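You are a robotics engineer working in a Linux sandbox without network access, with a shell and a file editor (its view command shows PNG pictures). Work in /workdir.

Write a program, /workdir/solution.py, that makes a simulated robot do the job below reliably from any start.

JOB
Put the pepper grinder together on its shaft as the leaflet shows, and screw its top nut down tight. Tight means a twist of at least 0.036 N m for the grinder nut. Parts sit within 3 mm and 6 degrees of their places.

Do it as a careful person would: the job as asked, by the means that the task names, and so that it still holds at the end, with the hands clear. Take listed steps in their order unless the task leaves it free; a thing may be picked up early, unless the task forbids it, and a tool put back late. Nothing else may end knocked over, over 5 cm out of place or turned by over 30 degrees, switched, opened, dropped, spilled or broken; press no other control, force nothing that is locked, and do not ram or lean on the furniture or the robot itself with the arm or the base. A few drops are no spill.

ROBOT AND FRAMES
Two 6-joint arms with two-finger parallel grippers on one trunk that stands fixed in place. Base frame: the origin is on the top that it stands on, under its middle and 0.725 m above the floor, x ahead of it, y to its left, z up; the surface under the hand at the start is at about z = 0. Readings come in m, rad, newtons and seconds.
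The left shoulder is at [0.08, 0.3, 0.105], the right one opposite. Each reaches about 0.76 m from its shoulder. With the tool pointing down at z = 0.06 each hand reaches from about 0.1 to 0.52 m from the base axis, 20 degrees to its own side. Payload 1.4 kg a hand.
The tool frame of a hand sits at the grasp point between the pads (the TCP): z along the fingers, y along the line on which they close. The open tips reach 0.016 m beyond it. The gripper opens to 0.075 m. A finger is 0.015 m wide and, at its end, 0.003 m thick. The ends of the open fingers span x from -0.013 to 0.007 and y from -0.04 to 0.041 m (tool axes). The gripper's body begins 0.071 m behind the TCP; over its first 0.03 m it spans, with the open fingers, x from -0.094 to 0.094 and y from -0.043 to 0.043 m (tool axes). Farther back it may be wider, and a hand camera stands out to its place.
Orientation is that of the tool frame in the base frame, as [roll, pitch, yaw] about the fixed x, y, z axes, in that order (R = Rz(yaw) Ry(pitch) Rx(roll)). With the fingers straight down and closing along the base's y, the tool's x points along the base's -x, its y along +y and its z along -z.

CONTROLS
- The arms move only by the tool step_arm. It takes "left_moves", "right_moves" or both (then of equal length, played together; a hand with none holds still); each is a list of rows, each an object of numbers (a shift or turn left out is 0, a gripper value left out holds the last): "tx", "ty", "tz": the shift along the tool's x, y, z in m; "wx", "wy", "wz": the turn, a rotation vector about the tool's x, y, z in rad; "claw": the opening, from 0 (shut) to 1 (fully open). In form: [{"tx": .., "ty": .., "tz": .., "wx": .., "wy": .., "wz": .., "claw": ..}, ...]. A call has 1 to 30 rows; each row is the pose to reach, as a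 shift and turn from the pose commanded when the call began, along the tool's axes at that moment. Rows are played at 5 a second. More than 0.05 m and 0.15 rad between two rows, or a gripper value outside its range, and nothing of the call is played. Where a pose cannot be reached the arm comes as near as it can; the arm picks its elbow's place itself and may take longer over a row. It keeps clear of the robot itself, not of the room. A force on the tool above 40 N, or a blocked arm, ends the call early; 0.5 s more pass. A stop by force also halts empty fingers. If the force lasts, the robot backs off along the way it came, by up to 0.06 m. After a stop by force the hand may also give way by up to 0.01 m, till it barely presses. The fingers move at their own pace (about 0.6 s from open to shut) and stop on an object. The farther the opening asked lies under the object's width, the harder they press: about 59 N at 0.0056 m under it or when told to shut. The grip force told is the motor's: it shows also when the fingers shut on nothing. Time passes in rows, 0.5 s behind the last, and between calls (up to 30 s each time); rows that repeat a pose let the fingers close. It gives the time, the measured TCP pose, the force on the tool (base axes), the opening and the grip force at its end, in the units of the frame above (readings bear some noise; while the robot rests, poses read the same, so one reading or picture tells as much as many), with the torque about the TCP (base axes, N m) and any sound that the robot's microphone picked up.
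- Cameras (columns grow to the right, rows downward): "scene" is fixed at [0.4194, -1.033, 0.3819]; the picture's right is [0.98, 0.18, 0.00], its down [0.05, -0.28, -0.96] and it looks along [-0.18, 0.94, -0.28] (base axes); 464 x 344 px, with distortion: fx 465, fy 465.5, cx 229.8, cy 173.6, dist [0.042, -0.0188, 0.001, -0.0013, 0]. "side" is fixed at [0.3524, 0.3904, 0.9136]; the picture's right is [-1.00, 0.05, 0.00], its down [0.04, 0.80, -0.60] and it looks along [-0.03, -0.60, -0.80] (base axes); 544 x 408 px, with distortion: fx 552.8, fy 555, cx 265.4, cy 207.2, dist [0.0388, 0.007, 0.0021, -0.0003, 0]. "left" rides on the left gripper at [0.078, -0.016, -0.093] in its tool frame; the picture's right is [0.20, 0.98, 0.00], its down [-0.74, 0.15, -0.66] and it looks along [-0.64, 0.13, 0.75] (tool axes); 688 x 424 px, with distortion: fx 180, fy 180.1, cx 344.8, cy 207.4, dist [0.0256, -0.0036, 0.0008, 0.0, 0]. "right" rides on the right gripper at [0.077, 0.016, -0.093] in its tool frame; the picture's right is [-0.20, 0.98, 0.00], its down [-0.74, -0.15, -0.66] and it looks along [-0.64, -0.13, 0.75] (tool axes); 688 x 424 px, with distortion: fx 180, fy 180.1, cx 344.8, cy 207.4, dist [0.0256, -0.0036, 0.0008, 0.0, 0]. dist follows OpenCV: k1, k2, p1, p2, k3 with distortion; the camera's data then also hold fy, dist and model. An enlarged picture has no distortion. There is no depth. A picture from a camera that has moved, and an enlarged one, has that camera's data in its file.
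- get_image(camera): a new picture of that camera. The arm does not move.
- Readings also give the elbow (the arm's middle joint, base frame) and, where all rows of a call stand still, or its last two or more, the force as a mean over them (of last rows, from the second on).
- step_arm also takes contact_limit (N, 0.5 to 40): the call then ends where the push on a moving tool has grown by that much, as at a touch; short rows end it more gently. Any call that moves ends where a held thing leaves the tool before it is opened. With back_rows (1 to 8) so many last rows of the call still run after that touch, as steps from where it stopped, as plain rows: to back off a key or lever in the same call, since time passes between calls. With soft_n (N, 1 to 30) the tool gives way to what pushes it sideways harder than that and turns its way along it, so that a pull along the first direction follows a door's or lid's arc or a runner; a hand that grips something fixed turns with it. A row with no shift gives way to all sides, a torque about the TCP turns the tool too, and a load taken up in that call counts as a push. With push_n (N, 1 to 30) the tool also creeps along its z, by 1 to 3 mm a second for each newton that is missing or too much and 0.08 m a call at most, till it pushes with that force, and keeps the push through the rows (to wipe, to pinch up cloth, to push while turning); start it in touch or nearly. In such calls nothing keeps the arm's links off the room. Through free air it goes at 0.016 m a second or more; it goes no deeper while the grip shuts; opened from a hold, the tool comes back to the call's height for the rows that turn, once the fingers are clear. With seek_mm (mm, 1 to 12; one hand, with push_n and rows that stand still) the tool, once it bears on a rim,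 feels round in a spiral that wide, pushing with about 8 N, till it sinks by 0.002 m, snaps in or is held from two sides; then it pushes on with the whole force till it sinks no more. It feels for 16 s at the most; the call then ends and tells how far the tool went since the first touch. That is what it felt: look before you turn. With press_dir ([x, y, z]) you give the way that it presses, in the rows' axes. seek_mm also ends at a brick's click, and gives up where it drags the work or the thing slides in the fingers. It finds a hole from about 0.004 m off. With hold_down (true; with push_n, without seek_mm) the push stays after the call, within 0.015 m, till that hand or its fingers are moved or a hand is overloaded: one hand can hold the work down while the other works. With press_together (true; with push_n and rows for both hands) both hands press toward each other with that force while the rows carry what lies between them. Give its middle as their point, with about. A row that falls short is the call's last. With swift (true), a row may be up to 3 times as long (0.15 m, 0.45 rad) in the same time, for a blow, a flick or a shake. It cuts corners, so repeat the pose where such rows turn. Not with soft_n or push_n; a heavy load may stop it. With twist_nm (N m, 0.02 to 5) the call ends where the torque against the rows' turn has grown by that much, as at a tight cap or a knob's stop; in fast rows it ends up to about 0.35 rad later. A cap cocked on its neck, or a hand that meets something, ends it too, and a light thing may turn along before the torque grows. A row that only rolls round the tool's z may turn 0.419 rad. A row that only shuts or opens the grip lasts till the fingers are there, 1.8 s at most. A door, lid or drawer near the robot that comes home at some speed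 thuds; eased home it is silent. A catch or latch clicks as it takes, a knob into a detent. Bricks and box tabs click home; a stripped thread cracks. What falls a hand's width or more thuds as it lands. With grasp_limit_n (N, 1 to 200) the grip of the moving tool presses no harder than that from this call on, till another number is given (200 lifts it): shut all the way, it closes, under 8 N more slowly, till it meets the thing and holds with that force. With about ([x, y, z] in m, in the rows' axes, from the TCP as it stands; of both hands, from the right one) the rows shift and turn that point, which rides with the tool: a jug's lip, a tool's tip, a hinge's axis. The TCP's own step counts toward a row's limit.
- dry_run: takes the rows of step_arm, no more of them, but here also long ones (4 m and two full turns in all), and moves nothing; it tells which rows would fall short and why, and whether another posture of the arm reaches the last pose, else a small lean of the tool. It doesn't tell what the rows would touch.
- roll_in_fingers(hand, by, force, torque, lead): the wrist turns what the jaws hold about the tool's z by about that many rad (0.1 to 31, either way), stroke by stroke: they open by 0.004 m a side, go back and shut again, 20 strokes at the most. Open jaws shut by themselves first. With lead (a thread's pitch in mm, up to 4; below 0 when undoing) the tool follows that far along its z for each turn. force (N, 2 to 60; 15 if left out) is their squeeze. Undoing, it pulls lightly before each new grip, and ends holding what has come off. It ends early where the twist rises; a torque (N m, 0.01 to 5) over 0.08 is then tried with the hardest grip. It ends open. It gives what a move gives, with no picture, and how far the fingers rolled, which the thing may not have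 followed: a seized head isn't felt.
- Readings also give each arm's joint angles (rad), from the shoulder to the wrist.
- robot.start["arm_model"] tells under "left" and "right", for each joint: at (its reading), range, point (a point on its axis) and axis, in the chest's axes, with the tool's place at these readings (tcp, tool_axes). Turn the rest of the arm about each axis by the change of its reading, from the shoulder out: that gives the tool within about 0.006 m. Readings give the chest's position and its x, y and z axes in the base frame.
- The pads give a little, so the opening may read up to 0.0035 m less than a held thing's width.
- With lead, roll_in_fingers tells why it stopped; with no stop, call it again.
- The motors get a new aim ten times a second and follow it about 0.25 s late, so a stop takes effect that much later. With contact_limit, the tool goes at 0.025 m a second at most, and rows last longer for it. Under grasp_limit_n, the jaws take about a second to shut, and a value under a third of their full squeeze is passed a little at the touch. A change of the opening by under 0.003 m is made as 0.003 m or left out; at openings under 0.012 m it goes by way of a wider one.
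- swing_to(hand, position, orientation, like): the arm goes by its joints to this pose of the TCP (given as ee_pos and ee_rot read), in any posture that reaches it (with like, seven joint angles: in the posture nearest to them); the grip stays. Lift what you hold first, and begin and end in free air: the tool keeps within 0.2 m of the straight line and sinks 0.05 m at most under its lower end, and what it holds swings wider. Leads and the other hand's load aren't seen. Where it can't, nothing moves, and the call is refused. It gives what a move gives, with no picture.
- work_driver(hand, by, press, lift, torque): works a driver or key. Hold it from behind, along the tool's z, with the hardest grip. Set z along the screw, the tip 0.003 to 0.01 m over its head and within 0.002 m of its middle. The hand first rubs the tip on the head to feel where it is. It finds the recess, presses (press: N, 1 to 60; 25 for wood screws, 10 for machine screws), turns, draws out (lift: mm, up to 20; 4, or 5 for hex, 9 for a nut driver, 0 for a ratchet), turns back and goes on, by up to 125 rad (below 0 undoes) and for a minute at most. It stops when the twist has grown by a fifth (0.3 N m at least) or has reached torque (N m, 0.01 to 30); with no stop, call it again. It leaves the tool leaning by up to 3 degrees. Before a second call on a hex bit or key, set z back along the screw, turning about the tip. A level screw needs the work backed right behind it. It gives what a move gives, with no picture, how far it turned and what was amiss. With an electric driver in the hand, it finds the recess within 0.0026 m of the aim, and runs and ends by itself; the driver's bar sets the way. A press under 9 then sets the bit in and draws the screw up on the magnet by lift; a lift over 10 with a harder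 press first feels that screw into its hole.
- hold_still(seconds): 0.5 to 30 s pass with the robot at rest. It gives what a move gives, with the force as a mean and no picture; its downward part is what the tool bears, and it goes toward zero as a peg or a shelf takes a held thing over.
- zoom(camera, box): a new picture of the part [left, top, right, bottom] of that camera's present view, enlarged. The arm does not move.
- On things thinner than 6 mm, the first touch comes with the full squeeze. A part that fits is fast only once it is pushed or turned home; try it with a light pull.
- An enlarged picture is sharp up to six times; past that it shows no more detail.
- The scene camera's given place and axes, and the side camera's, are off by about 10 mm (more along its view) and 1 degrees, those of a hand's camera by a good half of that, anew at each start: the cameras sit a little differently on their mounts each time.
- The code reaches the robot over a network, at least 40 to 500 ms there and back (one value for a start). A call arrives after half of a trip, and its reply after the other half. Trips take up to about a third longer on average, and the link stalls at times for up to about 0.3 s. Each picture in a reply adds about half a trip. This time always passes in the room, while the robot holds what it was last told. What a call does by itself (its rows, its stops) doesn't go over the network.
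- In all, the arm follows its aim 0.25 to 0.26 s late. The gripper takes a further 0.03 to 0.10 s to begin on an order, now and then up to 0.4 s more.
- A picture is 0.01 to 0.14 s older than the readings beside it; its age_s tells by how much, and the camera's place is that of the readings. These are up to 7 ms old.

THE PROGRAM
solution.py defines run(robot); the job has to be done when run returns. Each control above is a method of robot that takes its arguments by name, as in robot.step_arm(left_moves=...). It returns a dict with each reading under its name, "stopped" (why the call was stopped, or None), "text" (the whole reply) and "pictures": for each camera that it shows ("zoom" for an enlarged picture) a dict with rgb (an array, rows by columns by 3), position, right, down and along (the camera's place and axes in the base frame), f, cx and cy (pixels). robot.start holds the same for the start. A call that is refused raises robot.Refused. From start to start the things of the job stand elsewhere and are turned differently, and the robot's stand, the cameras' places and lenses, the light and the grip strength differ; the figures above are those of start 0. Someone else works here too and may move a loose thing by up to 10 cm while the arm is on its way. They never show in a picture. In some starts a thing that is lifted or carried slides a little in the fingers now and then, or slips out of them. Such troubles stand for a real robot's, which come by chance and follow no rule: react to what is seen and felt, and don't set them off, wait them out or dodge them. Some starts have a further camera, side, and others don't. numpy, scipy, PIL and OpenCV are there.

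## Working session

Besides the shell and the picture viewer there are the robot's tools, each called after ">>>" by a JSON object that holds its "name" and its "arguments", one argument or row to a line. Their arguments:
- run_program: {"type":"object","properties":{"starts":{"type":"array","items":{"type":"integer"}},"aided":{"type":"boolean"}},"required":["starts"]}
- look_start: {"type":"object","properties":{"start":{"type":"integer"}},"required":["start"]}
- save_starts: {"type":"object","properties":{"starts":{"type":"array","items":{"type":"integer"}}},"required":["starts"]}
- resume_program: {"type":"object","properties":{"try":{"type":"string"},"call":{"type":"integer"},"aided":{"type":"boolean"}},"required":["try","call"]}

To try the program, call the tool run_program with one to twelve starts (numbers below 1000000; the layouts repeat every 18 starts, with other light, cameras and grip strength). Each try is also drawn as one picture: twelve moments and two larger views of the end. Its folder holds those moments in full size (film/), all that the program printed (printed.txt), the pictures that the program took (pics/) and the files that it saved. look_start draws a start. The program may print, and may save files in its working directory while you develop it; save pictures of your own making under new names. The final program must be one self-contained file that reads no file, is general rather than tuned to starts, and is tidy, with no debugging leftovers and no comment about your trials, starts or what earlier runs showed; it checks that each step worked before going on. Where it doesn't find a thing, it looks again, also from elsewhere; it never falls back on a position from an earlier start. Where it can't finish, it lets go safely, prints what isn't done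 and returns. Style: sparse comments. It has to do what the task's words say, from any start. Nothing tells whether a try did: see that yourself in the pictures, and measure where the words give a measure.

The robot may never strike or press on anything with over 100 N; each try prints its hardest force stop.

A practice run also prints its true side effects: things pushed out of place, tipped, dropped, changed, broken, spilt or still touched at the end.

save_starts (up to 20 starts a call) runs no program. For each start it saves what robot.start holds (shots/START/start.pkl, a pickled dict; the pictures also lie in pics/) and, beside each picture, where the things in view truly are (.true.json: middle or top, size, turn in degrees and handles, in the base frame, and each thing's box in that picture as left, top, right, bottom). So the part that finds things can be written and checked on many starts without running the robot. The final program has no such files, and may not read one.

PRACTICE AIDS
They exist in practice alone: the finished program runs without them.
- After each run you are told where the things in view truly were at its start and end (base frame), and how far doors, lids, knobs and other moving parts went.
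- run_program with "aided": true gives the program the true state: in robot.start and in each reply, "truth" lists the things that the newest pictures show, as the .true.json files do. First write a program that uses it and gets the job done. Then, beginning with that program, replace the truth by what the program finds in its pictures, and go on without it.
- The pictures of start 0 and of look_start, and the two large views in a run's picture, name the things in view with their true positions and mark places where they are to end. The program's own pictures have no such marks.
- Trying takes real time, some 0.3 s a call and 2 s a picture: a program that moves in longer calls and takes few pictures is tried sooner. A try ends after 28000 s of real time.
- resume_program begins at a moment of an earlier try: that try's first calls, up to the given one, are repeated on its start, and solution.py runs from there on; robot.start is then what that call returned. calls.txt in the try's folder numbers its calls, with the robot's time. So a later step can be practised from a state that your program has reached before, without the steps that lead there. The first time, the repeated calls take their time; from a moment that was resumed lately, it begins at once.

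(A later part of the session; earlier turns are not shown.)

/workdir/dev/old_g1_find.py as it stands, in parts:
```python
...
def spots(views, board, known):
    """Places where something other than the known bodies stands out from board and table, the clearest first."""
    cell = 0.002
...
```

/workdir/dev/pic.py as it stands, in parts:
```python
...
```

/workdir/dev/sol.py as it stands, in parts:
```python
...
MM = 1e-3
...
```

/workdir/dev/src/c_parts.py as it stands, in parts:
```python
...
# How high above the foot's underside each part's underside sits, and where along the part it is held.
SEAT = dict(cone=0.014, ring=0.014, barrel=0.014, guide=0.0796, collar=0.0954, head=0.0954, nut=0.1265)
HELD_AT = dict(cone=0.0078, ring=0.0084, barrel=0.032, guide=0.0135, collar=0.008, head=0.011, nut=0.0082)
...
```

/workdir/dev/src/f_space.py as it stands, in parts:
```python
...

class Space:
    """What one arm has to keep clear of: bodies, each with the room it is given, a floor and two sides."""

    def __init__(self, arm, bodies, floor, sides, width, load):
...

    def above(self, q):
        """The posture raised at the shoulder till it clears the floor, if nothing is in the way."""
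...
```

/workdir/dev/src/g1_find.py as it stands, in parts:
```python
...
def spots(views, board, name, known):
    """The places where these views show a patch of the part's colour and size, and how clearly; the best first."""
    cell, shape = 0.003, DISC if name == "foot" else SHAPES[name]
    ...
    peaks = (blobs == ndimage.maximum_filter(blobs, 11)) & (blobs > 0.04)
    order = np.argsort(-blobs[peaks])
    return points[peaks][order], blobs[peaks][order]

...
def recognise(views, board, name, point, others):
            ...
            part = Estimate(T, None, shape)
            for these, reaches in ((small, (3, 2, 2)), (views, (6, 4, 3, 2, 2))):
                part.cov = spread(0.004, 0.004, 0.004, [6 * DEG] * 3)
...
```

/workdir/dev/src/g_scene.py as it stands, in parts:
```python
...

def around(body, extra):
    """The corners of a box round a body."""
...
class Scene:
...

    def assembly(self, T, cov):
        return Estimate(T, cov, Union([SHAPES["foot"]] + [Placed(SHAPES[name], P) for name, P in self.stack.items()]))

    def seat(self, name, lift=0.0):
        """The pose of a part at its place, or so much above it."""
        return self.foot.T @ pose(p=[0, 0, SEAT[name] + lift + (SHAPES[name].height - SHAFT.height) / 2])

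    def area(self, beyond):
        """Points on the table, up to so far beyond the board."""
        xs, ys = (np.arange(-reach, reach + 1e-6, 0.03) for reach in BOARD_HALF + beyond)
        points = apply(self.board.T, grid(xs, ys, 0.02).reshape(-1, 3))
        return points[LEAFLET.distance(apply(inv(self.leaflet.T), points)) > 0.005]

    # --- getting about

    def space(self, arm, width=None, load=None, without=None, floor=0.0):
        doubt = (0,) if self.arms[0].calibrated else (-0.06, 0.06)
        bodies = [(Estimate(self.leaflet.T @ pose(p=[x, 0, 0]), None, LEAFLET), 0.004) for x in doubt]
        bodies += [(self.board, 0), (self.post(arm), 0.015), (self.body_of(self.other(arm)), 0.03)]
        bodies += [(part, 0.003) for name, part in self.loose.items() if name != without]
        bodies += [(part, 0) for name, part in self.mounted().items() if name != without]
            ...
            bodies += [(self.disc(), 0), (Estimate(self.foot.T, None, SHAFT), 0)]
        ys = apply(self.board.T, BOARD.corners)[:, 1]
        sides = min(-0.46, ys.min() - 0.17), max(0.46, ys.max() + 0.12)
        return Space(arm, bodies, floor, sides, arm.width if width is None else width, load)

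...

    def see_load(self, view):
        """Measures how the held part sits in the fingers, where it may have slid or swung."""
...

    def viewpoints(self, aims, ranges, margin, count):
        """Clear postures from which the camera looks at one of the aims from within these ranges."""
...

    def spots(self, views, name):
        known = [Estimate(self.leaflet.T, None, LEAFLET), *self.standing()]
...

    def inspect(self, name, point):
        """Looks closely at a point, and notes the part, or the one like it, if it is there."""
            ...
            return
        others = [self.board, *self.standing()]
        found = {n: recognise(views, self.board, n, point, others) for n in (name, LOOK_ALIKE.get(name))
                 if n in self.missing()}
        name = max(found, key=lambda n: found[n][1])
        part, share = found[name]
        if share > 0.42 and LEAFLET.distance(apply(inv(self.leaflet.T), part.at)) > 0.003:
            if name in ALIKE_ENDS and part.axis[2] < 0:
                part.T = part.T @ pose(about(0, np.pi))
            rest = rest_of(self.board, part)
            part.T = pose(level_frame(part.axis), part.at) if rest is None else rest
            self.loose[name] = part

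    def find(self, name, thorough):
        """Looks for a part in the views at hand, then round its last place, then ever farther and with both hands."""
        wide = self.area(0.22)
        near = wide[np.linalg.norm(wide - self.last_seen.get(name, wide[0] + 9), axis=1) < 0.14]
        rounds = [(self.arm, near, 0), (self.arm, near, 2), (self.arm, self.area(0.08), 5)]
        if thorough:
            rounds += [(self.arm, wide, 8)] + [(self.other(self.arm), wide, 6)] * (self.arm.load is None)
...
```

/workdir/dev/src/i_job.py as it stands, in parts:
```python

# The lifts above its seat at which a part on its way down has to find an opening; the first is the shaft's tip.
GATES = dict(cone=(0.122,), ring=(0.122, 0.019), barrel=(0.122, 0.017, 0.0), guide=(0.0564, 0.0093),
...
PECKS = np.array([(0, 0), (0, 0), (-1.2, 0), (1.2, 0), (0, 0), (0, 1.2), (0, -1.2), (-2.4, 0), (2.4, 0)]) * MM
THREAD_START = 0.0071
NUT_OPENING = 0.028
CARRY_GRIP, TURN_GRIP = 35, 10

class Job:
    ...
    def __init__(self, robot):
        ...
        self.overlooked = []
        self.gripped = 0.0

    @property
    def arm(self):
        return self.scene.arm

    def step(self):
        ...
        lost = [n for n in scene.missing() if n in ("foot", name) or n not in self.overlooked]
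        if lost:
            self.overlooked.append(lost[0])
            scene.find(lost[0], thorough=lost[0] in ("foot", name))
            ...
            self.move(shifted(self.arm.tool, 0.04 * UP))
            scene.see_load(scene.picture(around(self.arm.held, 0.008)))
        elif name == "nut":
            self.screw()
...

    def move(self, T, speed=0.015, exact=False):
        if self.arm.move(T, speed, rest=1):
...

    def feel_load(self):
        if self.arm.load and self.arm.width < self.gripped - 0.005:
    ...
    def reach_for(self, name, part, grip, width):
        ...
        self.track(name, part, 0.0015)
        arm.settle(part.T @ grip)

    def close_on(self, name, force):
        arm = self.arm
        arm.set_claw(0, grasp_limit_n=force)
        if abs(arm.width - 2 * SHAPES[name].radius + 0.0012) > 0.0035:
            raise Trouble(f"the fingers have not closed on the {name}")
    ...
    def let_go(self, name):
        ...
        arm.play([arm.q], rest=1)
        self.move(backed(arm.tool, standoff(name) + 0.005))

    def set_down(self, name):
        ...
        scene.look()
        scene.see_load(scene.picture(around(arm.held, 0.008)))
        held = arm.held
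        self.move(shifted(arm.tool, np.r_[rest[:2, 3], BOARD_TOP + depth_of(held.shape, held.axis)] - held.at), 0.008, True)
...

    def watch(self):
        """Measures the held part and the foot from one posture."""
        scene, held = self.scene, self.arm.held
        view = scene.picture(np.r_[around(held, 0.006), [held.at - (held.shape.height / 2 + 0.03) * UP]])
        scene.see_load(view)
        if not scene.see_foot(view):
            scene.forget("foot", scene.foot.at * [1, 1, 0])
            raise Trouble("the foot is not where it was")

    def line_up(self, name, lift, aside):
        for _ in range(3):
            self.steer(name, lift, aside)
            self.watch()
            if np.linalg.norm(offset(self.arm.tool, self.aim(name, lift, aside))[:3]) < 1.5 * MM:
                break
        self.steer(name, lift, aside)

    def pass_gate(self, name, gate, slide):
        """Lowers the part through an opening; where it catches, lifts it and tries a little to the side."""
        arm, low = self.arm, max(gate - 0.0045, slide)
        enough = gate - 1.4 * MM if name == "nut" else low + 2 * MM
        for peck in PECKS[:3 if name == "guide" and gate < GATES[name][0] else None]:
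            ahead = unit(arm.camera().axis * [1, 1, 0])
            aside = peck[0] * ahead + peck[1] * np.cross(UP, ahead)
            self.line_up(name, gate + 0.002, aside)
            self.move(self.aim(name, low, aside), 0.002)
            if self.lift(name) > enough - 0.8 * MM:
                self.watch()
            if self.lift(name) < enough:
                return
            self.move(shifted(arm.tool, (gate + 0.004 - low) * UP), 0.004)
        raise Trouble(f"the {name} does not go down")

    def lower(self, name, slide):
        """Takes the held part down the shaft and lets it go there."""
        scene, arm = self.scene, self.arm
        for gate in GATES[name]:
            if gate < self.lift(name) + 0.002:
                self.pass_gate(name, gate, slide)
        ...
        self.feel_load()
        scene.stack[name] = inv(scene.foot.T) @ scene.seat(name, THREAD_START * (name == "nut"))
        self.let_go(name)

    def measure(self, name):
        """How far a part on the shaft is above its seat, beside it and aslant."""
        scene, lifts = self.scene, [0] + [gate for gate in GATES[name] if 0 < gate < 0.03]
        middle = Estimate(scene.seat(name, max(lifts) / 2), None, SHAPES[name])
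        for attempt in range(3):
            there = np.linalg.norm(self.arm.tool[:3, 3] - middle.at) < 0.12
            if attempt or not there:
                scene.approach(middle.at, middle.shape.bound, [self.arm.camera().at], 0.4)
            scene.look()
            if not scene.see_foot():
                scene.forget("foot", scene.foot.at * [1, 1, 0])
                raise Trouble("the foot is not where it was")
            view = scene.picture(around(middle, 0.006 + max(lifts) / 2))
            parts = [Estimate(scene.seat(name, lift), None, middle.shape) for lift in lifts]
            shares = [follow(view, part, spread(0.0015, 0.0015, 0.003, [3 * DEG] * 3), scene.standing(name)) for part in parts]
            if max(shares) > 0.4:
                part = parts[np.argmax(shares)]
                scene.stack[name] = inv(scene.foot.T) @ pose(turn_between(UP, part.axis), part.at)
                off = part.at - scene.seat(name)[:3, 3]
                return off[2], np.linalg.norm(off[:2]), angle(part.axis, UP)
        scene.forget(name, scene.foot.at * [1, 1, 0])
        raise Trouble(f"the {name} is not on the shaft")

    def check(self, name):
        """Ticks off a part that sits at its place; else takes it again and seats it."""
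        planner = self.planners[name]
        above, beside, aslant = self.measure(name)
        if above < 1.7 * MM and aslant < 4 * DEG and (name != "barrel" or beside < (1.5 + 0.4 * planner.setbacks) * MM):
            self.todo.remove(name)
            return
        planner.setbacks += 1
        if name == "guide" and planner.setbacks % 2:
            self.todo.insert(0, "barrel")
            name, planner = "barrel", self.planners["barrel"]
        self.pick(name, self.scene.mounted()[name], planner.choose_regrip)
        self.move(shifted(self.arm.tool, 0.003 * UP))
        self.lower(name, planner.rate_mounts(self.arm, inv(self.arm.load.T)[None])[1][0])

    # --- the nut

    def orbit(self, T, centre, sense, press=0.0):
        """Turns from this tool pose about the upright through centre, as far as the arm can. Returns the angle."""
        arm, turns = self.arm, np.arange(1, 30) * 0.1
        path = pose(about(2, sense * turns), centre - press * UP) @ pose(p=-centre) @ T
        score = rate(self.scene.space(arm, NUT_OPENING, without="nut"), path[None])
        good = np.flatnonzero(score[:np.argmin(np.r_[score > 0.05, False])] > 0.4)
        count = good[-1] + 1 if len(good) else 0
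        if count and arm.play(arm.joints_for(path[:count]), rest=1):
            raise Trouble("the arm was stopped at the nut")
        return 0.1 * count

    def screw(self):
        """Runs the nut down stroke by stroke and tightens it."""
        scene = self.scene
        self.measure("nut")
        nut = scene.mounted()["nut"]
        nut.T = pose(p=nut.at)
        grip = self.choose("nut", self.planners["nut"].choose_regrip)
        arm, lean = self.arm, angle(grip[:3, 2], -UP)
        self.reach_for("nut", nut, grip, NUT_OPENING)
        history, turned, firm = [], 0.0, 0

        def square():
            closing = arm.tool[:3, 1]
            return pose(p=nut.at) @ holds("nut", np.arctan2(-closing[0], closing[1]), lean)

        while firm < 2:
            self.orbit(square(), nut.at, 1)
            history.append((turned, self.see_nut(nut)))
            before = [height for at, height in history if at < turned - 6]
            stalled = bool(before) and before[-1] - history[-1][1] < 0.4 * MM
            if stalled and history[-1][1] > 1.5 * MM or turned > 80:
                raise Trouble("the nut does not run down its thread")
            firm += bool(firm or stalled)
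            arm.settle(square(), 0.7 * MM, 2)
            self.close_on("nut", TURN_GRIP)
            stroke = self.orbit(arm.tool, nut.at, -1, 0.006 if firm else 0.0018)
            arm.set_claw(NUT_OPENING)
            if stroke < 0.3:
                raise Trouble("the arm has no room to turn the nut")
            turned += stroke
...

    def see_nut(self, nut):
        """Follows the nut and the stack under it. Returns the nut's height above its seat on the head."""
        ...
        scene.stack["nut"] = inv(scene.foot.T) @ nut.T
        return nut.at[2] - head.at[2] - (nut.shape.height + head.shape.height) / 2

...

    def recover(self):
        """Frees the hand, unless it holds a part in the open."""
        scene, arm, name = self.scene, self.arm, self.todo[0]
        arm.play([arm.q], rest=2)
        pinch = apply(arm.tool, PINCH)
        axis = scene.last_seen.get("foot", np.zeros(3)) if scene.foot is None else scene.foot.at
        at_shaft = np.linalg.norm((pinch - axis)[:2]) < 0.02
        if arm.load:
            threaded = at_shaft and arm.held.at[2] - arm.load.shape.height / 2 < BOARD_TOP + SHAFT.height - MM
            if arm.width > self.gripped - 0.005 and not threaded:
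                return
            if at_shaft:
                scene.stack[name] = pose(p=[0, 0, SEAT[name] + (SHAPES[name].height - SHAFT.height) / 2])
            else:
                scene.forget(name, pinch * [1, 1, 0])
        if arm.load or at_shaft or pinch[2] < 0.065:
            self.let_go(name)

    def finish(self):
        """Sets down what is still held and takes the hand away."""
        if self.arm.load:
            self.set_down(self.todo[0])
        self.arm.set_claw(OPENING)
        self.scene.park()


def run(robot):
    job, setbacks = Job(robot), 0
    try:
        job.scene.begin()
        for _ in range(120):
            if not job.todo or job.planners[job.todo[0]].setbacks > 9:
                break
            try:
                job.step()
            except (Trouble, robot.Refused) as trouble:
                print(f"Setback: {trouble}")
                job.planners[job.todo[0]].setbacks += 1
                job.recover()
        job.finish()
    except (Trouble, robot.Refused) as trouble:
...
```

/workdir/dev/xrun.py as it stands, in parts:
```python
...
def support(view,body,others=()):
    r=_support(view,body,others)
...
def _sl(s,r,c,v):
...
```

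```bash
cd /workdir/dev && python - <<'E'
from sub import *
between('src/c_parts.py','SHAPES = {','ORDER = ','''SHAPES = {
    "cone": Lathe([(3.54, 0), (12, 0), (12, 8), (9, 19), (3.54, 19)]),
    "ring": Lathe([(13.8, 0), (17.6, 0), (18.75, 1.15), (18.75, 15.82), (17.6, 16.97), (13.8, 16.97), (12.62, 15.82),
                   (12.62, 1.15)]),
    "barrel": Lathe([(20.2, 0), (25.87, 0), (27.19, 4.75), (27.1, 11.96), (25.8, 27.2), (25.37, 37.7), (25.14, 49.25),
                     (26.24, 69.8), (25.24, 74.75), (20.2, 74.8)], bands=(2, 3)),
    "guide": Lathe([(3.4, 0), (17.6, 0), (18.7, 1.1), (18.7, 9.45), (23.88, 9.45), (23.88, 15.3), (23.3, 15.9), (3.4, 15.9)]),
    "collar": Lathe([(4.0, 0), (7.3, 0), (7.86, 0.55), (7.86, 15.35), (7.3, 15.9), (4.0, 15.9), (3.35, 15.25), (3.35, 0.65)]),
    "head": Lathe([(8.5, 0), (22, 0), (25.8, 4.75), (26.9, 11.4), (24.95, 20.6), (18.9, 27.6), (11, 30.7), (3.25, 30.8),
                   (3.25, 16), (8.5, 16)]),
    "nut": Lathe([(3.2, 0), (8.9, 0), (8.9, 10.4), (8.9, 13.4), (5.9, 16.4), (0, 16.4), (0, 12), (3.2, 12)], bands=(2,)),
    "foot": Lathe([(0, 0), (28, 0), (28, 2), (29, 2), (29, 13), (28, 14), (2.95, 14), (2.95, 134.5), (1.4, 136), (0, 136)]),
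}

''')
E
cat sub.py; grep -n "ORDER = " src/c_parts.py; cd ..; cat > /tmp/a.py <<'E'
exec(open('/workdir/dev/replay.py').read())
R=Replay('019_start5')
def at(job,c):
    p=load_pic(R.P[c]); arm=job.arm; T=camera_pose(p)
    if 'zoom' in R.P[c]: return
    arm.take({arm.side+'_ee_rot':Rotation.from_matrix((T@inv(arm.mount))[:3,:3]).as_euler('xyz'),arm.side+'_ee_pos':(T@inv(arm.mount))[:3,3],arm.side+'_width':.067,arm.side+'_finger_force':0})
for st,end in ((213,223),(357,373)):
    job=R.job(st,'state'); s=job.scene; views=[]
    for c in sorted(R.P):
        if st<c<=end:
            at(job,c); s.robot.n=c-1
            if 'zoom' in R.P[c]: views.append(s.picture(np.array([[.3,0,0.]])))
            else: w=s.look(); print(c,support(w,s.board),np.sqrt(w.camera.cov.diagonal())*[1e3,1e3,1e3,57,57,57],s.spots([w],'barrel')[:2]*1e3)
    views=views[-2:]; pt=np.array({213:[.0858,.1756,.0268],357:[.1176,.186,.0268]}[st])
    for point in (pt,np.array([.0976,.1578,.0268])):
        part,share=recognise(views,s.board,'barrel',point,[s.board,*s.standing()]); print(share,part.at*1e3,part.axis)
    for k,v in enumerate(views): overlay(v,[part],'/tmp/r%d_%d'%(st,k))
E
python /tmp/a.py; python dev/mont.py /tmp/m.png 2 688 /tmp/r213_?.jpg /tmp/r357_?.jpg
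```

```text
def sub(path, old, new):
    path='/workdir/dev/'+path if path.startswith('x') else '/workdir/dev/src/'+path
    s=open(path).read(); assert s.count(old)==1, (path, s.count(old), old)
    open(path,'w').write(s.replace(old,new))
def between(path, a, b, new):
    path='/workdir/dev/'+path if path.startswith('x') else '/workdir/dev/src/'+path
    s=open(path).read(); i=s.index(a); j=s.index(b,i) if b else len(s)
    open(path,'w').write(s[:i]+new+s[j:])
17:ORDER = ("cone", "ring", "barrel", "guide", "collar", "head", "nut")
215 (0.8499389544677146, 182) [0.55 0.93 0.46 0.12 0.11 0.1 ] [[391.78 -23.1   38.8 ]
 [347.12  21.34  38.8 ]]
217 (0.7582443493890738, 540) [0.73 0.87 0.77 0.12 0.13 0.1 ] [[ 85.83 175.57  26.8 ]
 [ 77.72  18.57  26.8 ]]
219 (0.0, 0) [1.42 1.36 1.58 0.39 0.26 0.3 ] [[111.28 179.88  26.8 ]
 [401.79 225.12  26.8 ]]
222 (0.0, 0) [1.66 1.48 1.71 0.43 0.32 0.31] [[ 54.27  67.31  26.8 ]
 [ 98.57 171.36  26.8 ]]
0.3956709207865828 [ 98.23 159.1   23.49] [0.62 0.78 0.1 ]
0.6769512984792531 [ 98.73 156.42  26.62] [ 0.58  0.82 -0.01]
359 (0.7735802828216342, 133) [0.4  0.58 0.82 0.12 0.1  0.11] [[126.09 194.76  26.8 ]
 [349.46 -69.87  38.8 ]]
361 (0.0, 0) [1.02 1.1  1.09 0.34 0.26 0.28] [[107.03 179.86  26.8 ]
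 [ 79.85  16.46  26.8 ]]
363 (0.7464153546661115, 379) [0.65 0.87 0.79 0.12 0.1  0.12] [[362.23 -86.81  38.8 ]
 [166.53 137.58  26.8 ]]
366 (0.795861651179592, 185) [0.9  0.77 0.83 0.09 0.1  0.11] [[372.66 -12.54  38.8 ]
 [336.5   27.68  38.8 ]]
369 (0.0, 0) [1.44 1.18 1.49 0.36 0.26 0.3 ] [[100.69 169.24  26.8 ]
 [147.41 148.14  26.8 ]]
372 (0.0, 0) [1.78 1.44 2.07 0.43 0.33 0.3 ] [[ 77.37 167.07  26.8 ]
 [177.06 169.43  26.8 ]]
0.23336280295871467 [102.12 162.01  26.52] [0.61 0.79 0.07]
0.68710278560898 [ 98.1  157.27  25.61] [ 0.58  0.82 -0.01]Traceback (most recent call last):
  File "<stdin>", line 2, in <module>
  File "/workdir/dev/sub.py", line 7, in between
    s=open(path).read(); i=s.index(a); j=s.index(b,i) if b else len(s)
      ~~~~^^^^^^
FileNotFoundError: [Errno 2] No such file or directory: '/workdir/dev/src/src/c_parts.py'
```

View /tmp/m.png

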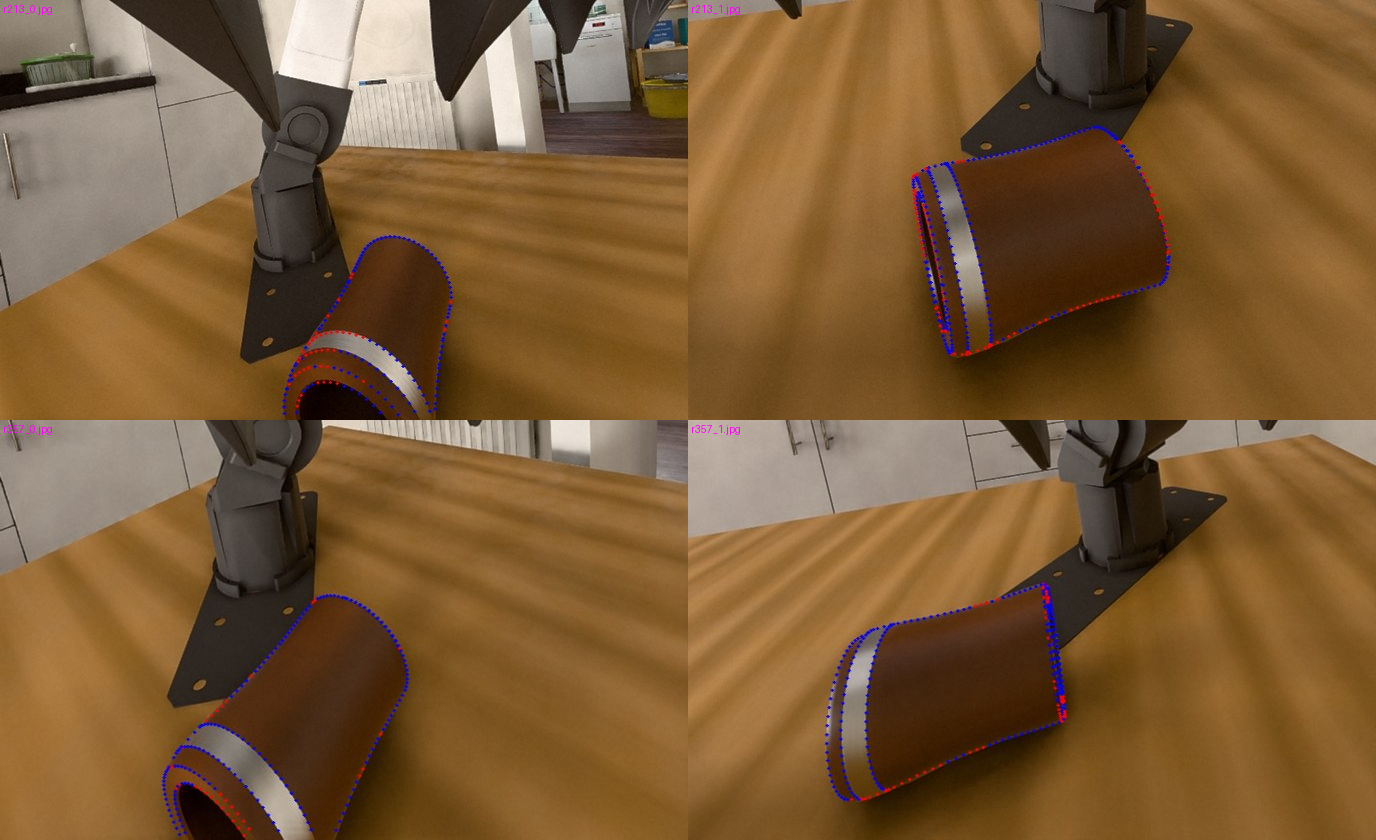

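```bash
cd /workdir/dev && cp -r src /tmp/src_019 && python - <<'E'
from sub import *
between('c_parts.py','SHAPES = {','ORDER = ','''SHAPES = {
    "cone": Lathe([(3.54, 0), (12, 0), (12, 8), (9, 19), (3.54, 19)]),
    "ring": Lathe([(13.8, 0), (17.6, 0), (18.75, 1.15), (18.75, 15.82), (17.6, 16.97), (13.8, 16.97), (12.62, 15.82),
                   (12.62, 1.15)]),
    "barrel": Lathe([(20.2, 0), (25.87, 0), (27.19, 4.75), (27.1, 11.96), (25.8, 27.2), (25.37, 37.7), (25.14, 49.25),
                     (26.24, 69.8), (25.24, 74.75), (20.2, 74.8)], bands=(2, 3)),
    "guide": Lathe([(3.4, 0), (17.6, 0), (18.7, 1.1), (18.7, 9.45), (23.88, 9.45), (23.88, 15.3), (23.3, 15.9), (3.4, 15.9)]),
    "collar": Lathe([(4.0, 0), (7.3, 0), (7.86, 0.55), (7.86, 15.35), (7.3, 15.9), (4.0, 15.9), (3.35, 15.25), (3.35, 0.65)]),
    "head": Lathe([(8.5, 0), (22, 0), (25.8, 4.75), (26.9, 11.4), (24.95, 20.6), (18.9, 27.6), (11, 30.7), (3.25, 30.8),
                   (3.25, 16), (8.5, 16)]),
    "nut": Lathe([(3.2, 0), (8.9, 0), (8.9, 10.4), (8.9, 13.4), (5.9, 16.4), (0, 16.4), (0, 12), (3.2, 12)], bands=(2,)),
    "foot": Lathe([(0, 0), (28, 0), (28, 2), (29, 2), (29, 13), (28, 14), (2.95, 14), (2.95, 134.5), (1.4, 136), (0, 136)]),
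}

''')
E
cd ..; cat > /tmp/a.py <<'E'
exec(open('/workdir/dev/replay.py').read())
# seat heights: fit each mounted part in the picture of the whole stack, camera tied to the disc
import collections
A=collections.defaultdict(list)
for run in ['019_start%d'%k for k in (0,2,4,5,10,11)]:
    R=Replay(run); cnt=collections.Counter()
    for e in R.events:
        if e['kind']!='measure' or 'truth' not in e: continue
        c=e['call']; job=R.job(c); s=job.scene; n=job.todo[0]; t=e['truth']
        if sorted(k for k in R.P if k>c)[:3]!=[c+1,c+2,c+3] or cnt[n]>1 or n=='nut' and t[NAMES[n]]['centre'][2]>.148: continue
        s.look()
        if not s.see_foot(): continue
        v=s.picture(around(s.disc(),.006)); p=Estimate(s.seat(n),None,SHAPES[n]); cnt[n]+=1
        if follow(v,p,spread(0.0015,0.0015,0.002,[DEG]*3),s.standing(n))<.45: continue
        d=(p.at-s.seat(n)[:3,3])*1e3; ray=unit(p.at-v.camera.at); a=unit(ray*[1,1,0])
        A[n].append([d@a,d@np.cross(UP,a),d[2],d[2]-(d@a)*ray[2]/(ray@a)])
for k in A: print(k,np.round(np.mean(A[k],0),2),np.round(np.std(A[k],0),2),len(A[k]))
E
python /tmp/a.py
```

```text
cone [-0.11  0.11  0.21  0.16] [0.31 0.25 0.05 0.14] 6
ring [-0.2  -0.45 -0.01 -0.08] [0.42 0.5  0.06 0.14] 6
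barrel [ 0.77  0.39 -0.03  0.39] [0.29 0.47 0.15 0.14] 6
guide [-0.3   0.27  0.57  0.4 ] [0.28 0.39 0.07 0.12] 6
collar [-0.38  0.14  0.61  0.43] [0.45 0.45 0.22 0.22] 6
head [-0.17  0.29  0.67  0.58] [0.54 0.31 0.4  0.38] 6
nut [-0.2  -0.13  1.15  1.04] [0.35 0.18 0.31 0.19] 12
```

```bash
cd /workdir/dev && python - <<'E'
from sub import *
sub('c_parts.py','SEAT = dict(cone=0.014, ring=0.014, barrel=0.014, guide=0.0796, collar=0.0954, head=0.0954, nut=0.1265)','SEAT = dict(cone=0.0141, ring=0.014, barrel=0.0141, guide=0.08, collar=0.0959, head=0.096, nut=0.1274)')
sub('f_space.py','''

class Space:''','''BESIDE_TABLE = Hull(box((0.3, 1.5), (0.39, 1.5), (-0.1, 1.5)))


class Space:''')
sub('f_space.py','''    def above(self, q):''','''    def allows(self, path):
        """Whether a short move, which may lead close by things, runs into nothing."""
        path = np.r_[[self.arm.q], path]
        gaps, slack = self.gaps(path), self.arm.slack(path)
        return bool((gaps >= np.minimum(gaps[0], 0) - 0.004).all() and slack.min() >= min(slack[0], 0) - 0.01)

    def above(self, q):''')
# scene
between('g_scene.py','    def assembly(self','    def seat(self','''    def assembly(self, T, cov, doubtful=()):
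        """The foot with the parts on it; the doubtful ones only block the sight."""
        names = sorted(self.stack, key=lambda name: name in doubtful)
        pieces = [SHAPES["foot"]] + [Placed(SHAPES[name], self.stack[name]) for name in names]
        return Estimate(T, cov, Union(pieces, 1 + sum(name not in doubtful for name in names)))

''')
between('g_scene.py','    def area(self','    # --- getting about','''    def area(self, beyond):
        """Points on the table, up to so far beyond the board."""
        xs, ys = (np.arange(-reach, reach + 1e-6, 0.03) for reach in BOARD_HALF + beyond)
        points = apply(self.board.T, grid(xs, ys, 0.02).reshape(-1, 3))
        return points[self.within_reach(points)]

    def within_reach(self, points):
        x, y, _ = apply(inv(self.leaflet.T), points).T
        near = np.min([np.linalg.norm(points - arm.foot, axis=1) for arm in self.arms], 0) < 0.7
        return near & ((np.abs(x) > 0.21) | (y < 0)) & (BESIDE_TABLE.distance(points) > 0.04) & (points[:, 0] > -0.08)

''')
sub('g_scene.py','''        bodies += [(self.board, 0), (self.post(arm), 0.015), (self.body_of(self.other(arm)), 0.03)]
''','''        bodies += [(self.board, 0), (self.post(arm), 0.015), (self.body_of(self.other(arm)), 0.03),
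                   (Estimate(np.eye(4), None, BESIDE_TABLE), 0.001)]
''')
sub('g_scene.py','''        ys = apply(self.board.T, BOARD.corners)[:, 1]
        sides = min(-0.46, ys.min() - 0.17), max(0.46, ys.max() + 0.12)
''','''        sides = min(-0.46, apply(self.board.T, BOARD.corners)[:, 1].min() - 0.17), 0.46
''')
between('g_scene.py','    def see_load(self','    def viewpoints(','''    def see_load(self):
        """Measures how the held part sits in the fingers, where it may have slid or swung. Returns the view."""
        arm, shape = self.arm, self.arm.load.shape
        view = self.picture(np.r_[around(arm.held, 0.006), [arm.held.at - (shape.height / 2 + 0.03) * UP]])
        rider, others = view.riders.pop(), self.standing()
        pinch = view.camera.T @ inv(arm.eye()) @ pose(p=PINCH)
        slips = [(slide, swing) for slide in np.arange(0, min(shape.height, 0.04), 0.007) for swing in (0, 14, -14)]
        tries = []
        for slide, swing in [(0, 0)] + slips + [(0, 30), (0, -30)]:
            swung = pinch @ pose(about(1, swing * DEG)) @ pose(p=-PINCH) @ arm.load.T
            held = Estimate(shifted(swung, -slide * UP), None, shape)
            for doubt in (3, 1)[not tries:]:
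                follow(view, held, doubt ** 2 * spread([1.5 * MM] * 3, [3 * DEG] * 3), others)
            share, count = support(view, held, others)
            tries.append((share * min(count / 60, 1) - 0.04 * bool(tries), held))
            if tries[-1][0] > 0.65:
                break
        share, held = max(tries, key=lambda pair: pair[0])
        if share < 0.38:
            raise Trouble("the part is not to be seen between the fingers")
        rider.T = inv(view.camera.T) @ held.T
        arm.load.T = arm.eye() @ rider.T
        view.riders.append(rider)
        return view

    def see_foot(self, *more, doubtful=None):
        """Fits the foot, with what is on it, and the camera to a new picture and these. False if it is gone."""
        mounted, loose = self.mounted(), list(self.loose.values())
        if "guide" in mounted and doubtful != "guide":
            marks, doubtful = [mounted[name] for name in ORDER[3:] if name in mounted], (doubtful, *ORDER[:3])
        else:
            marks, doubtful = [self.disc(), *mounted.values()], (doubtful,)
        views, tries = [self.picture(np.vstack([around(mark, 0.008) for mark in marks])), *more], []
        self.arm.cov[BASE, BASE] += spread([0.3 * MM, 0.3 * MM, MM], [0.05 * DEG] * 3)
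        for doubt in (0.0007, 0.006):
            camera, cov = self.arm.camera(), self.foot.cov + spread(doubt, doubt, [0] * 4)
            whole, prior = self.assembly(self.foot.T, cov), camera.cov
            for view in views:
                view.camera = camera
            search(views[0], whole, loose)
            fit(views[:1], [whole], (6, 4), loose)
            sure, camera.cov = self.assembly(whole.T, cov, doubtful), prior
            fit(views, [sure], (6, 4, 3, 2, 2), loose)
            shares, counts = np.array([support(view, sure, loose) for view in views]).T
            tries.append((shares @ counts / (counts.sum() + 10), sure, camera))
            if tries[-1][0] > 0.6:
                break
        share, sure, camera = max(tries, key=lambda found: found[0])
        if share > 0.4:
            self.foot = Estimate(sure.T, sure.cov, self.foot.shape)
            self.arm.learn(camera)
        return share > 0.4

''')
between('g_scene.py','    def spots(self','    def inspect(','''    def fixtures(self):
        bases = [Estimate(pose(p=arm.foot + arm.errors[:3]), None, ARM_BASE) for arm in self.arms]
        return [Estimate(self.leaflet.T, None, LEAFLET), self.post(self.arm), *bases]

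    def spots(self, views, name):
        colour = "barrel" if name == "foot" and "barrel" in self.stack else name
        places = spots(views, self.board, colour, self.fixtures() + self.standing())
        return places[self.within_reach(places)]

''')
between('g_scene.py','        others = [self.board, *self.standing()]\n        found','    def find(self','''        others = [self.board, *self.standing()]
        for _ in range(2):
            found = {n: recognise(views, self.board, n, point, others) for n in (name, LOOK_ALIKE.get(name))
                     if n in self.missing()}
            best = max(found, key=lambda n: found[n][1])
            part, share = found[best]
            if share > 0.6 or np.linalg.norm((part.at - point)[:2]) < 0.004:
                break
            point = np.r_[part.at[:2], point[2]]
        if best in ALIKE_ENDS and part.axis[2] < 0:
            part.T = part.T @ pose(about(0, np.pi))
        rest = rest_of(self.board, part)
        free = min(thing.shape.distance(apply(inv(thing.T), part.at)) for thing in self.fixtures()) > 0.003
        if free and share > (0.5 if rest is None else 0.42):
            part.T = pose(level_frame(part.axis), part.at) if rest is None else rest
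            self.loose[best] = part

''')
sub('g1_find.py','''and how clearly; the best first."""''','''the clearest first."""''')
sub('g1_find.py','''colour and size, the clearest''','''colour and size, the clearest''')
sub('g1_find.py','''    order = np.argsort(-blobs[peaks])
    return points[peaks][order], blobs[peaks][order]''','''    return points[peaks][np.argsort(-blobs[peaks])]''')
sub('g1_find.py','((small, (3, 2, 2)),','((small, (4, 3, 2, 2)),')
E
grep -n "clearest" src/g1_find.py
```

```text
32:    """The places where these views show a patch of the part's colour and size, the clearest first."""
```

```bash
cd /workdir/dev && python - <<'E'
from sub import *
between('i_job.py','# The lifts above','PECKS','''# The heights at which a part on its way down has to find an opening (the first is the shaft's tip), as lifts above its seat.
GATES = {name: [height - SEAT[name] for height in heights] for name, heights in dict(
    cone=(0.136,), ring=(0.136, 0.033), barrel=(0.136, 0.031, SEAT["barrel"]), guide=(0.136, 0.0893),
    collar=(0.136,), head=(0.136, 0.12, 0.1118), nut=(0.136,)).items()}
''')
sub('i_job.py','THREAD_START = 0.0071','THREAD_START = 0.0062')
sub('i_job.py','''        self.gripped = 0.0

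''','''        self.gripped = 0.0
        self.tightened = 0.0
        self.upset = False

''')
sub('i_job.py','''        if lost:
            self.overlooked''','''        if self.upset:
            self.recover()
        elif lost:
            self.overlooked''')
sub('i_job.py','''            scene.see_load(scene.picture(around(self.arm.held, 0.008)))
        elif name''','''            scene.see_load()
        elif name''')
between('i_job.py','    def move(self','    def feel_load','''    def may_move(self, T):
        return self.scene.space(self.arm, without=self.todo[0]).allows(self.arm.line(T))

    def move(self, T, speed=0.015, exact=False):
        if not self.may_move(T):
            raise Trouble("the hand has no room to move")
        if self.arm.move(T, speed, rest=1):
            raise Trouble("the arm was stopped")
        if exact:
            self.arm.settle(T)
        self.feel_load()

''')
sub('i_job.py','2 * SHAPES[name].radius + 0.0012) > 0.0035','2 * SHAPES[name].radius + 0.002) > 0.004')
sub('i_job.py','''        arm.settle(part.T @ grip)

''','''        if not self.may_move(part.T @ grip):
            raise Trouble("the hand has no room to move")
        arm.settle(part.T @ grip)

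''')
sub('i_job.py','''        self.move(backed(arm.tool, standoff(name) + 0.005))
''','''        far = standoff(name) + 0.005
        ways = [shifted(backed(arm.tool, far * k), far * (1 - k) * UP) for k in (1, 0.5, 0)]
        arm.move(next(filter(self.may_move, ways), ways[0]), 0.015, rest=1)
''')
sub('i_job.py','''        scene.see_load(scene.picture(around(arm.held, 0.008)))
        held = arm.held''','''        scene.see_load()
        held = arm.held''')
between('i_job.py','    def watch(self','    def lower(self','''    def watch(self):
        """Measures the held part and the foot from one posture."""
        if not self.scene.see_foot(self.scene.see_load()):
            self.lose_foot()

    def lose_foot(self):
        self.scene.forget("foot", self.scene.foot.at * [1, 1, 0])
        raise Trouble("the foot is not where it was")

    def line_up(self, name, lift, aside):
        for _ in range(3):
            if angle(self.arm.held.axis, UP) > 8 * DEG and lift < min(GATES[name][0], 0.03):
                raise Trouble(f"the {name} has swung in the fingers")
            self.steer(name, lift, aside)
            self.watch()
            if np.linalg.norm(offset(self.arm.tool, self.aim(name, lift, aside))[:3]) < 1.5 * MM:
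                return self.steer(name, lift, aside)

    def pass_gate(self, name, gate, slide):
        """Lowers the part through an opening; where it catches, lifts it and tries a little to the side."""
        scene, arm, low = self.scene, self.arm, max(gate - 0.0045, slide)
        enough = gate - 1.4 * MM if name == "nut" else low + 2 * MM
        over_ring = name == "barrel" and gate == GATES[name][1]
        for peck in PECKS[:3 if name == "guide" and gate < GATES[name][0] else None]:
            ahead = unit(arm.camera().axis * [1, 1, 0])
            aside = peck[0] * ahead + peck[1] * np.cross(UP, ahead)
            if over_ring:
                aside += (scene.mounted()["ring"].at - scene.foot.at) * [1, 1, 0]
            self.line_up(name, gate + 0.002, aside)
            self.move(self.aim(name, low, aside), 0.002)
            if self.lift(name) > enough - 0.8 * MM:
                self.watch()
            if self.lift(name) < enough:
                return
            self.move(shifted(arm.tool, (gate + 0.004 - low) * UP), 0.004)
        raise Trouble(f"the {name} does not go down")

''')
between('i_job.py','    def measure(self','    # --- the nut','''    def measure(self, name):
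        """How far a part on the shaft is above its seat, beside it and aslant."""
        scene, lifts = self.scene, [0] + [gate for gate in GATES[name] if 0 < gate < 0.045]
        middle = Estimate(scene.seat(name, max(lifts) / 2), None, SHAPES[name])
        there, seen = np.linalg.norm(self.arm.tool[:3, 3] - middle.at) < 0.12, False
        for attempt in range(3):
            if attempt or not there:
                scene.approach(middle.at, middle.shape.bound, [self.arm.camera().at], 0.4)
            scene.look()
            seen = scene.see_foot(doubtful=name)
            if not seen:
                continue
            view = scene.picture(around(middle, 0.006 + max(lifts) / 2))
            parts = [Estimate(scene.seat(name, lift), None, middle.shape) for lift in lifts]
            shares = [follow(view, part, spread(0.0015, 0.0015, 0.003, [3 * DEG] * 3), scene.standing(name)) for part in parts]
            if max(shares) > 0.42:
                part = parts[np.argmax(shares)]
                scene.stack[name] = inv(scene.foot.T) @ pose(turn_between(UP, part.axis), part.at)
                off = part.at - scene.seat(name)[:3, 3]
                return off[2], np.linalg.norm(off[:2]), angle(part.axis, UP)
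        if not seen:
            self.lose_foot()
        scene.forget(name, scene.foot.at * [1, 1, 0])
        raise Trouble(f"the {name} is not on the shaft")

    def check(self, name):
        """Ticks off a part that sits at its place; else takes it again and seats it."""
        scene, planner = self.scene, self.planners[name]
        above, beside, aslant = self.measure(name)
        if above < 2 * MM and aslant < 4 * DEG and (name != "barrel" or beside < (1.6 + 0.4 * planner.setbacks) * MM):
            play = scene.stack[name][:3, 3] * [0.7, 0.7, 0] * (name in ("ring", "barrel"))
            scene.stack[name] = shifted(seated(name), play)
            self.todo.remove(name)
            return
        planner.setbacks += 1
        if name == "guide" and planner.setbacks % 2 and above < 0.015:
            self.todo.insert(0, "barrel")
        self.reseat(self.todo[0])

    def reseat(self, name):
        planner = self.planners[name]
        self.pick(name, self.scene.mounted()[name], planner.choose_regrip)
        self.move(shifted(self.arm.tool, 0.003 * UP))
        self.lower(name, planner.rate_mounts(self.arm, inv(self.arm.load.T)[None])[1][0])

''')
sub('i_job.py','scene.stack[name] = inv(scene.foot.T) @ scene.seat(name, THREAD_START * (name == "nut"))','scene.stack[name] = seated(name, THREAD_START * (name == "nut"))')
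between('i_job.py','    def orbit(self','    def see_nut','''    def orbit(self, T, centre, sense, press=0.0):
        """Turns from this tool pose about the upright through centre, as far as the arm can. Returns the angle."""
        arm, turns = self.arm, np.arange(1, 30) * 0.1
        path = pose(about(2, sense * turns), centre) @ pose(p=-centre) @ T
        score = rate(self.scene.space(arm, NUT_OPENING, without="nut"), path[None])
        good = np.flatnonzero(score[:np.argmin(np.r_[score > 0.05, False])] > 0.4)
        count = good[-1] + 1 if len(good) else 0
        if count and arm.play(arm.joints_for(shifted(path[:count], -press * UP)), rest=1):
            raise Trouble("the arm was stopped at the nut")
        return 0.1 * count

    def screw(self):
        """Ticks off the nut if it is down and tight; else sets it straight or runs it down."""
        above, _, aslant = self.measure("nut")
        if self.tightened > TIGHTENING and above < 2 * MM:
            self.todo.remove("nut")
        elif above > THREAD_START + 2 * MM or above > THREAD_START - MM and aslant > 6 * DEG:
            self.planners["nut"].setbacks += 1
            self.reseat("nut")
        else:
            self.run_down()

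    def run_down(self):
        """Turns the nut, stroke by stroke, till it sinks no more; then on, pressing the foot against the board."""
        nut = self.scene.mounted()["nut"]
        nut.T = pose(p=nut.at)
        grip = self.choose("nut", self.planners["nut"].choose_regrip)
        arm, lean = self.arm, angle(grip[:3, 2], -UP)
        self.reach_for("nut", nut, grip, NUT_OPENING)
        gaps, turned = [], 0.0

        def square():
            closing = arm.tool[:3, 1]
            return pose(p=nut.at) @ holds("nut", np.arctan2(-closing[0], closing[1]), lean)

        while True:
            self.orbit(square(), nut.at, 1)
            gap = self.see_nut(nut)
            before = [old for at, old in gaps if at < turned - 6]
            stalled = bool(before) and before[-1] - gap < 0.4 * MM
            gaps.append((turned, gap))
            if stalled and gap > 1.5 * MM or turned > 80:
                raise Trouble("the nut does not run down its thread")
            firm = stalled or self.tightened > 0
            arm.settle(square(), 0.7 * MM, 2)
            self.close_on("nut", FIRM_GRIP if firm else TURN_GRIP)
            press = 0.0045 if firm else min(0.0018 + 0.0007 * self.planners["nut"].setbacks, 0.004)
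            stroke = self.orbit(arm.tool, nut.at, -1, press)
            arm.set_claw(NUT_OPENING)
            if stroke < 0.3:
                raise Trouble("the arm has no room to turn the nut")
            turned += stroke
            self.tightened += stroke * firm
            if self.tightened > TIGHTENING:
                break
        self.move(square())
        self.let_go("nut")

''')
sub('i_job.py','CARRY_GRIP, TURN_GRIP = 35, 10','TIGHTENING = 3.0\nCARRY_GRIP, TURN_GRIP, FIRM_GRIP = 35, 10, 13')
sub('i_job.py','return nut.at[2] - head.at[2] - (nut.shape.height + head.shape.height) / 2','return nut.at[2] - head.at[2] - (seated("nut") - seated("head"))[2, 3]')
between('i_job.py','    def recover(self',None,'''    def recover(self):
        """Frees the hand, unless it holds a part in the open."""
        scene, arm, name = self.scene, self.arm, self.todo[0]
        self.upset = False
        arm.play([arm.q], rest=2)
        pinch = apply(arm.tool, PINCH)
        axis = scene.last_seen.get("foot", np.zeros(3)) if scene.foot is None else scene.foot.at
        at_shaft = np.linalg.norm((pinch - axis)[:2]) < 0.02
        if arm.load:
            threaded = at_shaft and arm.held.at[2] - arm.load.shape.height / 2 < BOARD_TOP + SHAFT.height - MM
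            if arm.width > self.gripped - 0.005 and not threaded:
                return
            if at_shaft:
                scene.stack[name] = seated(name)
            else:
                scene.forget(name, pinch * [1, 1, 0])
        if arm.load or at_shaft or pinch[2] < 0.065:
            self.let_go(name)

    def finish(self):
        """Sets down what is still held and takes the hand away."""
        if self.upset:
            self.recover()
        if self.arm.load:
            self.set_down(self.todo[0])
        self.arm.set_claw(OPENING)
        self.scene.park()


def run(robot):
    job = Job(robot)
    try:
        job.scene.begin()
        for _ in range(200):
            if not job.todo or job.planners[job.todo[0]].setbacks > 9:
                break
            try:
                job.step()
            except (Trouble, robot.Refused) as trouble:
                print(f"Setback: {trouble}")
                job.planners[job.todo[0]].setbacks += 1
                job.upset = True
        job.finish()
    except (Trouble, robot.Refused) as trouble:
        print(f"Stopped: {trouble}")
    print("Not done: " + ", ".join(job.todo) if job.todo else "The grinder is put together and its nut is tight.")
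''')
sub('g_scene.py','''def around(body''','''def seated(name, lift=0.0):
    """The pose, in the foot's frame, of a part at its place or so much above it."""
    return pose(p=[0, 0, SEAT[name] + lift + (SHAPES[name].height - SHAFT.height) / 2])


def around(body''')
sub('g_scene.py','''        """The pose of a part at its place, or so much above it."""
        return self.foot.T @ pose(p=[0, 0, SEAT[name] + lift + (SHAPES[name].height - SHAFT.height) / 2])''','''        return self.foot.T @ seated(name, lift)''')
# dev logging
sub('xrun.py',"if body.shape is SHAPES['foot']: LAST","if isinstance(body.shape,Union) and body.shape.pieces[0] is SHAPES['foot']: LAST")
sub('xrun.py',"def _sl(s,r,c,v):","def _sl(s,r,c):")
sub('xrun.py',"lambda s,v:(LAST.update(shares=[])","lambda s:(LAST.update(shares=[])")
sub('xrun.py',"LAST['load']='load %s d%s %.1fdeg'%(LAST['shares'],","LAST['load']='load %.2f/%d d%s %.1fdeg'%(max(LAST['shares']),len(LAST['shares']),")
sub('xrun.py',"def _sf(s,r,c,*a):","def _sf(s,r,c,*a,**k):")
sub('xrun.py',"lambda s,*a:(LAST.update(foot=[])","lambda s,*a,**k:(LAST.update(foot=[])")
sub('xrun.py',"overlay(LAST['fv'][0],[s.foot]","overlay(LAST['fv'][0],[LAST['fv'][1]]")
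between('xrun.py',"wrap(Job,'recover'","_run=run",'''_st=Job.step
def _guarded(s):
    try: _st(s)
    except Exception:
        L('!! trouble',traceback.format_exc().strip().split('\\n')[-1],'width %.1f'%(s.arm.width*1e3),'shares',LAST.get('shares',[])[-8:],LAST.get('foot'),'| truth',tr(s.todo[0]))
        log('      ',' | '.join(l for l in CTX['robot'].lastmove.split('\\n') if not l.startswith(s.scene.other(s.arm).side) and not l.startswith('chest'))[:400]); LAST.update(watching=0); raise
Job.step=_guarded
def _allows(s,r,c,path):
    if not r:
        p=np.r_[[s.arm.q],path]; g=s.gaps(p); L('  not allowed: gaps',np.round(g[0]*1e3),np.round(g.min(0)*1e3),'slack %.2f'%s.arm.slack(p).min())
wrap(Space,'allows',_allows)
''')
E
cd .. && bash dev/build.sh dev/xjob.py dev/xrun.py && python -m py_compile solution.py && cat > /tmp/a.py <<'E'
exec(open('/workdir/dev/replay.py').read())
import collections
A=collections.defaultdict(list); SH=collections.defaultdict(list)
_s=support; log_=[]
def support(v,b,o=()):
    r=_s(v,b,o); log_.append((isinstance(b.shape,Union),)+r); return r
for run in sys.argv[1:]:
  R=Replay(run); cnt=collections.Counter()
  for e in R.events:
    if e['kind']!='watch' or 'truth' not in e: continue
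    c=e['call']; job=R.job(c); s=job.scene; n=job.todo[0]
    if cnt[n]>9: continue
    cnt[n]+=1; log_.clear()
    for k in s.stack: s.stack[k]=shifted(seated(k),s.stack[k][:3,3]*[.7,.7,0]*(k in('ring','barrel')))
    t0=time.time()
    try: job.watch()
    except Trouble as x: print(run,c,n,x); continue
    h=s.arm.held; t=e['truth']; B=to_mine(t,s.board); tr=B[:3,:3]@(np.array(t[NAMES[n]]['centre'])-t[NAMES['foot']]['centre'])
    d=(tr-(h.at-s.foot.at))*1e3; ray=h.at-s.arm.camera().at; a=unit(ray*[1,1,0])
    ld=[x[1] for x in log_ if not x[0]]; ft=[x for x in log_ if x[0]][-2:]
    A[n,run[4:]].append([d@a,d@np.cross(UP,a),d[2],max(ld),len(ld),sum(x[1]*x[2] for x in ft)/sum(x[2] for x in ft),time.time()-t0])
for k in sorted(A): x=np.array(A[k]); print(k,len(x),np.round(x.mean(0),2),'max',np.round(np.abs(x[:,:3]).max(0),1))
E
(python /tmp/a.py 019_start11 019_start4 > /tmp/o1 2>&1 & python /tmp/a.py 019_start5 019_start0 > /tmp/o2 2>&1; wait); cat /tmp/o1 /tmp/o2
```

```text
('barrel', 'start11') 8 [ 0.37  0.14 -0.12  0.81  2.    0.64  0.57] max [0.9 0.8 0.5]
('barrel', 'start4') 5 [ 0.56 -0.27 -0.79  0.77  5.    0.66  0.85] max [1.5 0.9 2. ]
('collar', 'start11') 2 [ 1.63  0.21 -1.24  0.74  2.    0.59  0.73] max [2.  0.3 1.4]
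('collar', 'start4') 4 [ 0.19 -0.35 -0.07  0.76  2.    0.65  0.7 ] max [0.4 0.8 0.3]
('cone', 'start11') 2 [-0.36  0.4  -0.37  0.61 35.    0.72  2.58] max [0.8 0.4 0.5]
('cone', 'start4') 4 [-0.82 -0.29 -0.02  0.57 35.    0.77  2.53] max [1.2 0.6 0.5]
('guide', 'start11') 5 [1.28 0.22 0.3  0.78 2.   0.58 0.99] max [2.5 0.6 0.8]
('guide', 'start4') 4 [ 0.84 -0.34  0.5   0.75  2.    0.59  1.25] max [2.3 0.6 1.2]
('head', 'start11') 10 [ 1.28 -0.11 -0.63  0.81  2.    0.59  0.97] max [2.2 0.8 1. ]
('head', 'start4') 8 [ 0.18  0.18 -0.46  0.8   2.    0.68  0.69] max [0.5 0.7 0.9]
('nut', 'start11') 3 [-0.52 -0.32  0.54  0.73  2.    0.66  0.88] max [0.9 1.8 0.9]
('nut', 'start4') 3 [-1.04  0.44 -0.12  0.65 13.    0.6   1.55] max [1.2 1.1 0.5]
('ring', 'start11') 5 [-0.15  0.24 -0.2   0.74  2.    0.63  0.59] max [0.5 0.4 0.7]
('ring', 'start4') 3 [-0.77 -0.31  0.    0.76  2.    0.67  0.54] max [1.7 0.7 0.3]
019_start5 615 guide the foot is not where it was
019_start0 428 nut the foot is not where it was
('barrel', 'start0') 6 [ 0.88  0.42 -0.12  0.8   2.    0.6   0.93] max [1.4 0.8 1.2]
('barrel', 'start5') 6 [-0.16  0.42  0.6   0.74  2.    0.67  0.71] max [1.5 1.  1.9]
('collar', 'start0') 3 [ 0.62  0.26 -0.33  0.72  2.    0.54  0.85] max [1.3 0.4 1.4]
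('collar', 'start5') 2 [ 0.29  0.16 -0.49  0.72  2.    0.57  0.9 ] max [0.3 0.2 0.6]
('cone', 'start0') 2 [ 0.07 -0.13 -0.83  0.51 35.    0.69  2.53] max [0.1 0.2 0.8]
('cone', 'start5') 2 [ 0.18  0.39 -0.4   0.55 35.    0.72  2.53] max [0.3 0.5 0.9]
('guide', 'start0') 4 [1.6  0.18 0.08 0.74 2.   0.61 0.89] max [2.5 0.5 0.6]
('guide', 'start5') 8 [ 1.46  0.16 -0.52  0.76  2.    0.58  1.17] max [2.6 1.2 2.2]
('head', 'start0') 4 [ 0.84  0.18 -0.08  0.79  2.    0.61  0.73] max [2.2 0.4 1.4]
('head', 'start5') 5 [-0.09  0.4  -0.34  0.81  2.    0.65  0.63] max [0.7 0.8 1. ]
('nut', 'start0') 3 [ 0.17 -0.19 -0.29  0.66 13.    0.57  1.96] max [0.8 0.5 1.2]
('nut', 'start5') 2 [-0.29  0.49 -0.65  0.73  2.    0.56  1.14] max [0.6 0.8 1.2]
('ring', 'start0') 3 [-0.4   0.19  0.13  0.73  2.    0.65  0.53] max [0.7 0.3 0.6]
('ring', 'start5') 5 [ 0.24  0.19 -0.64  0.76  2.    0.69  0.55] max [0.5 0.5 1.2]
```

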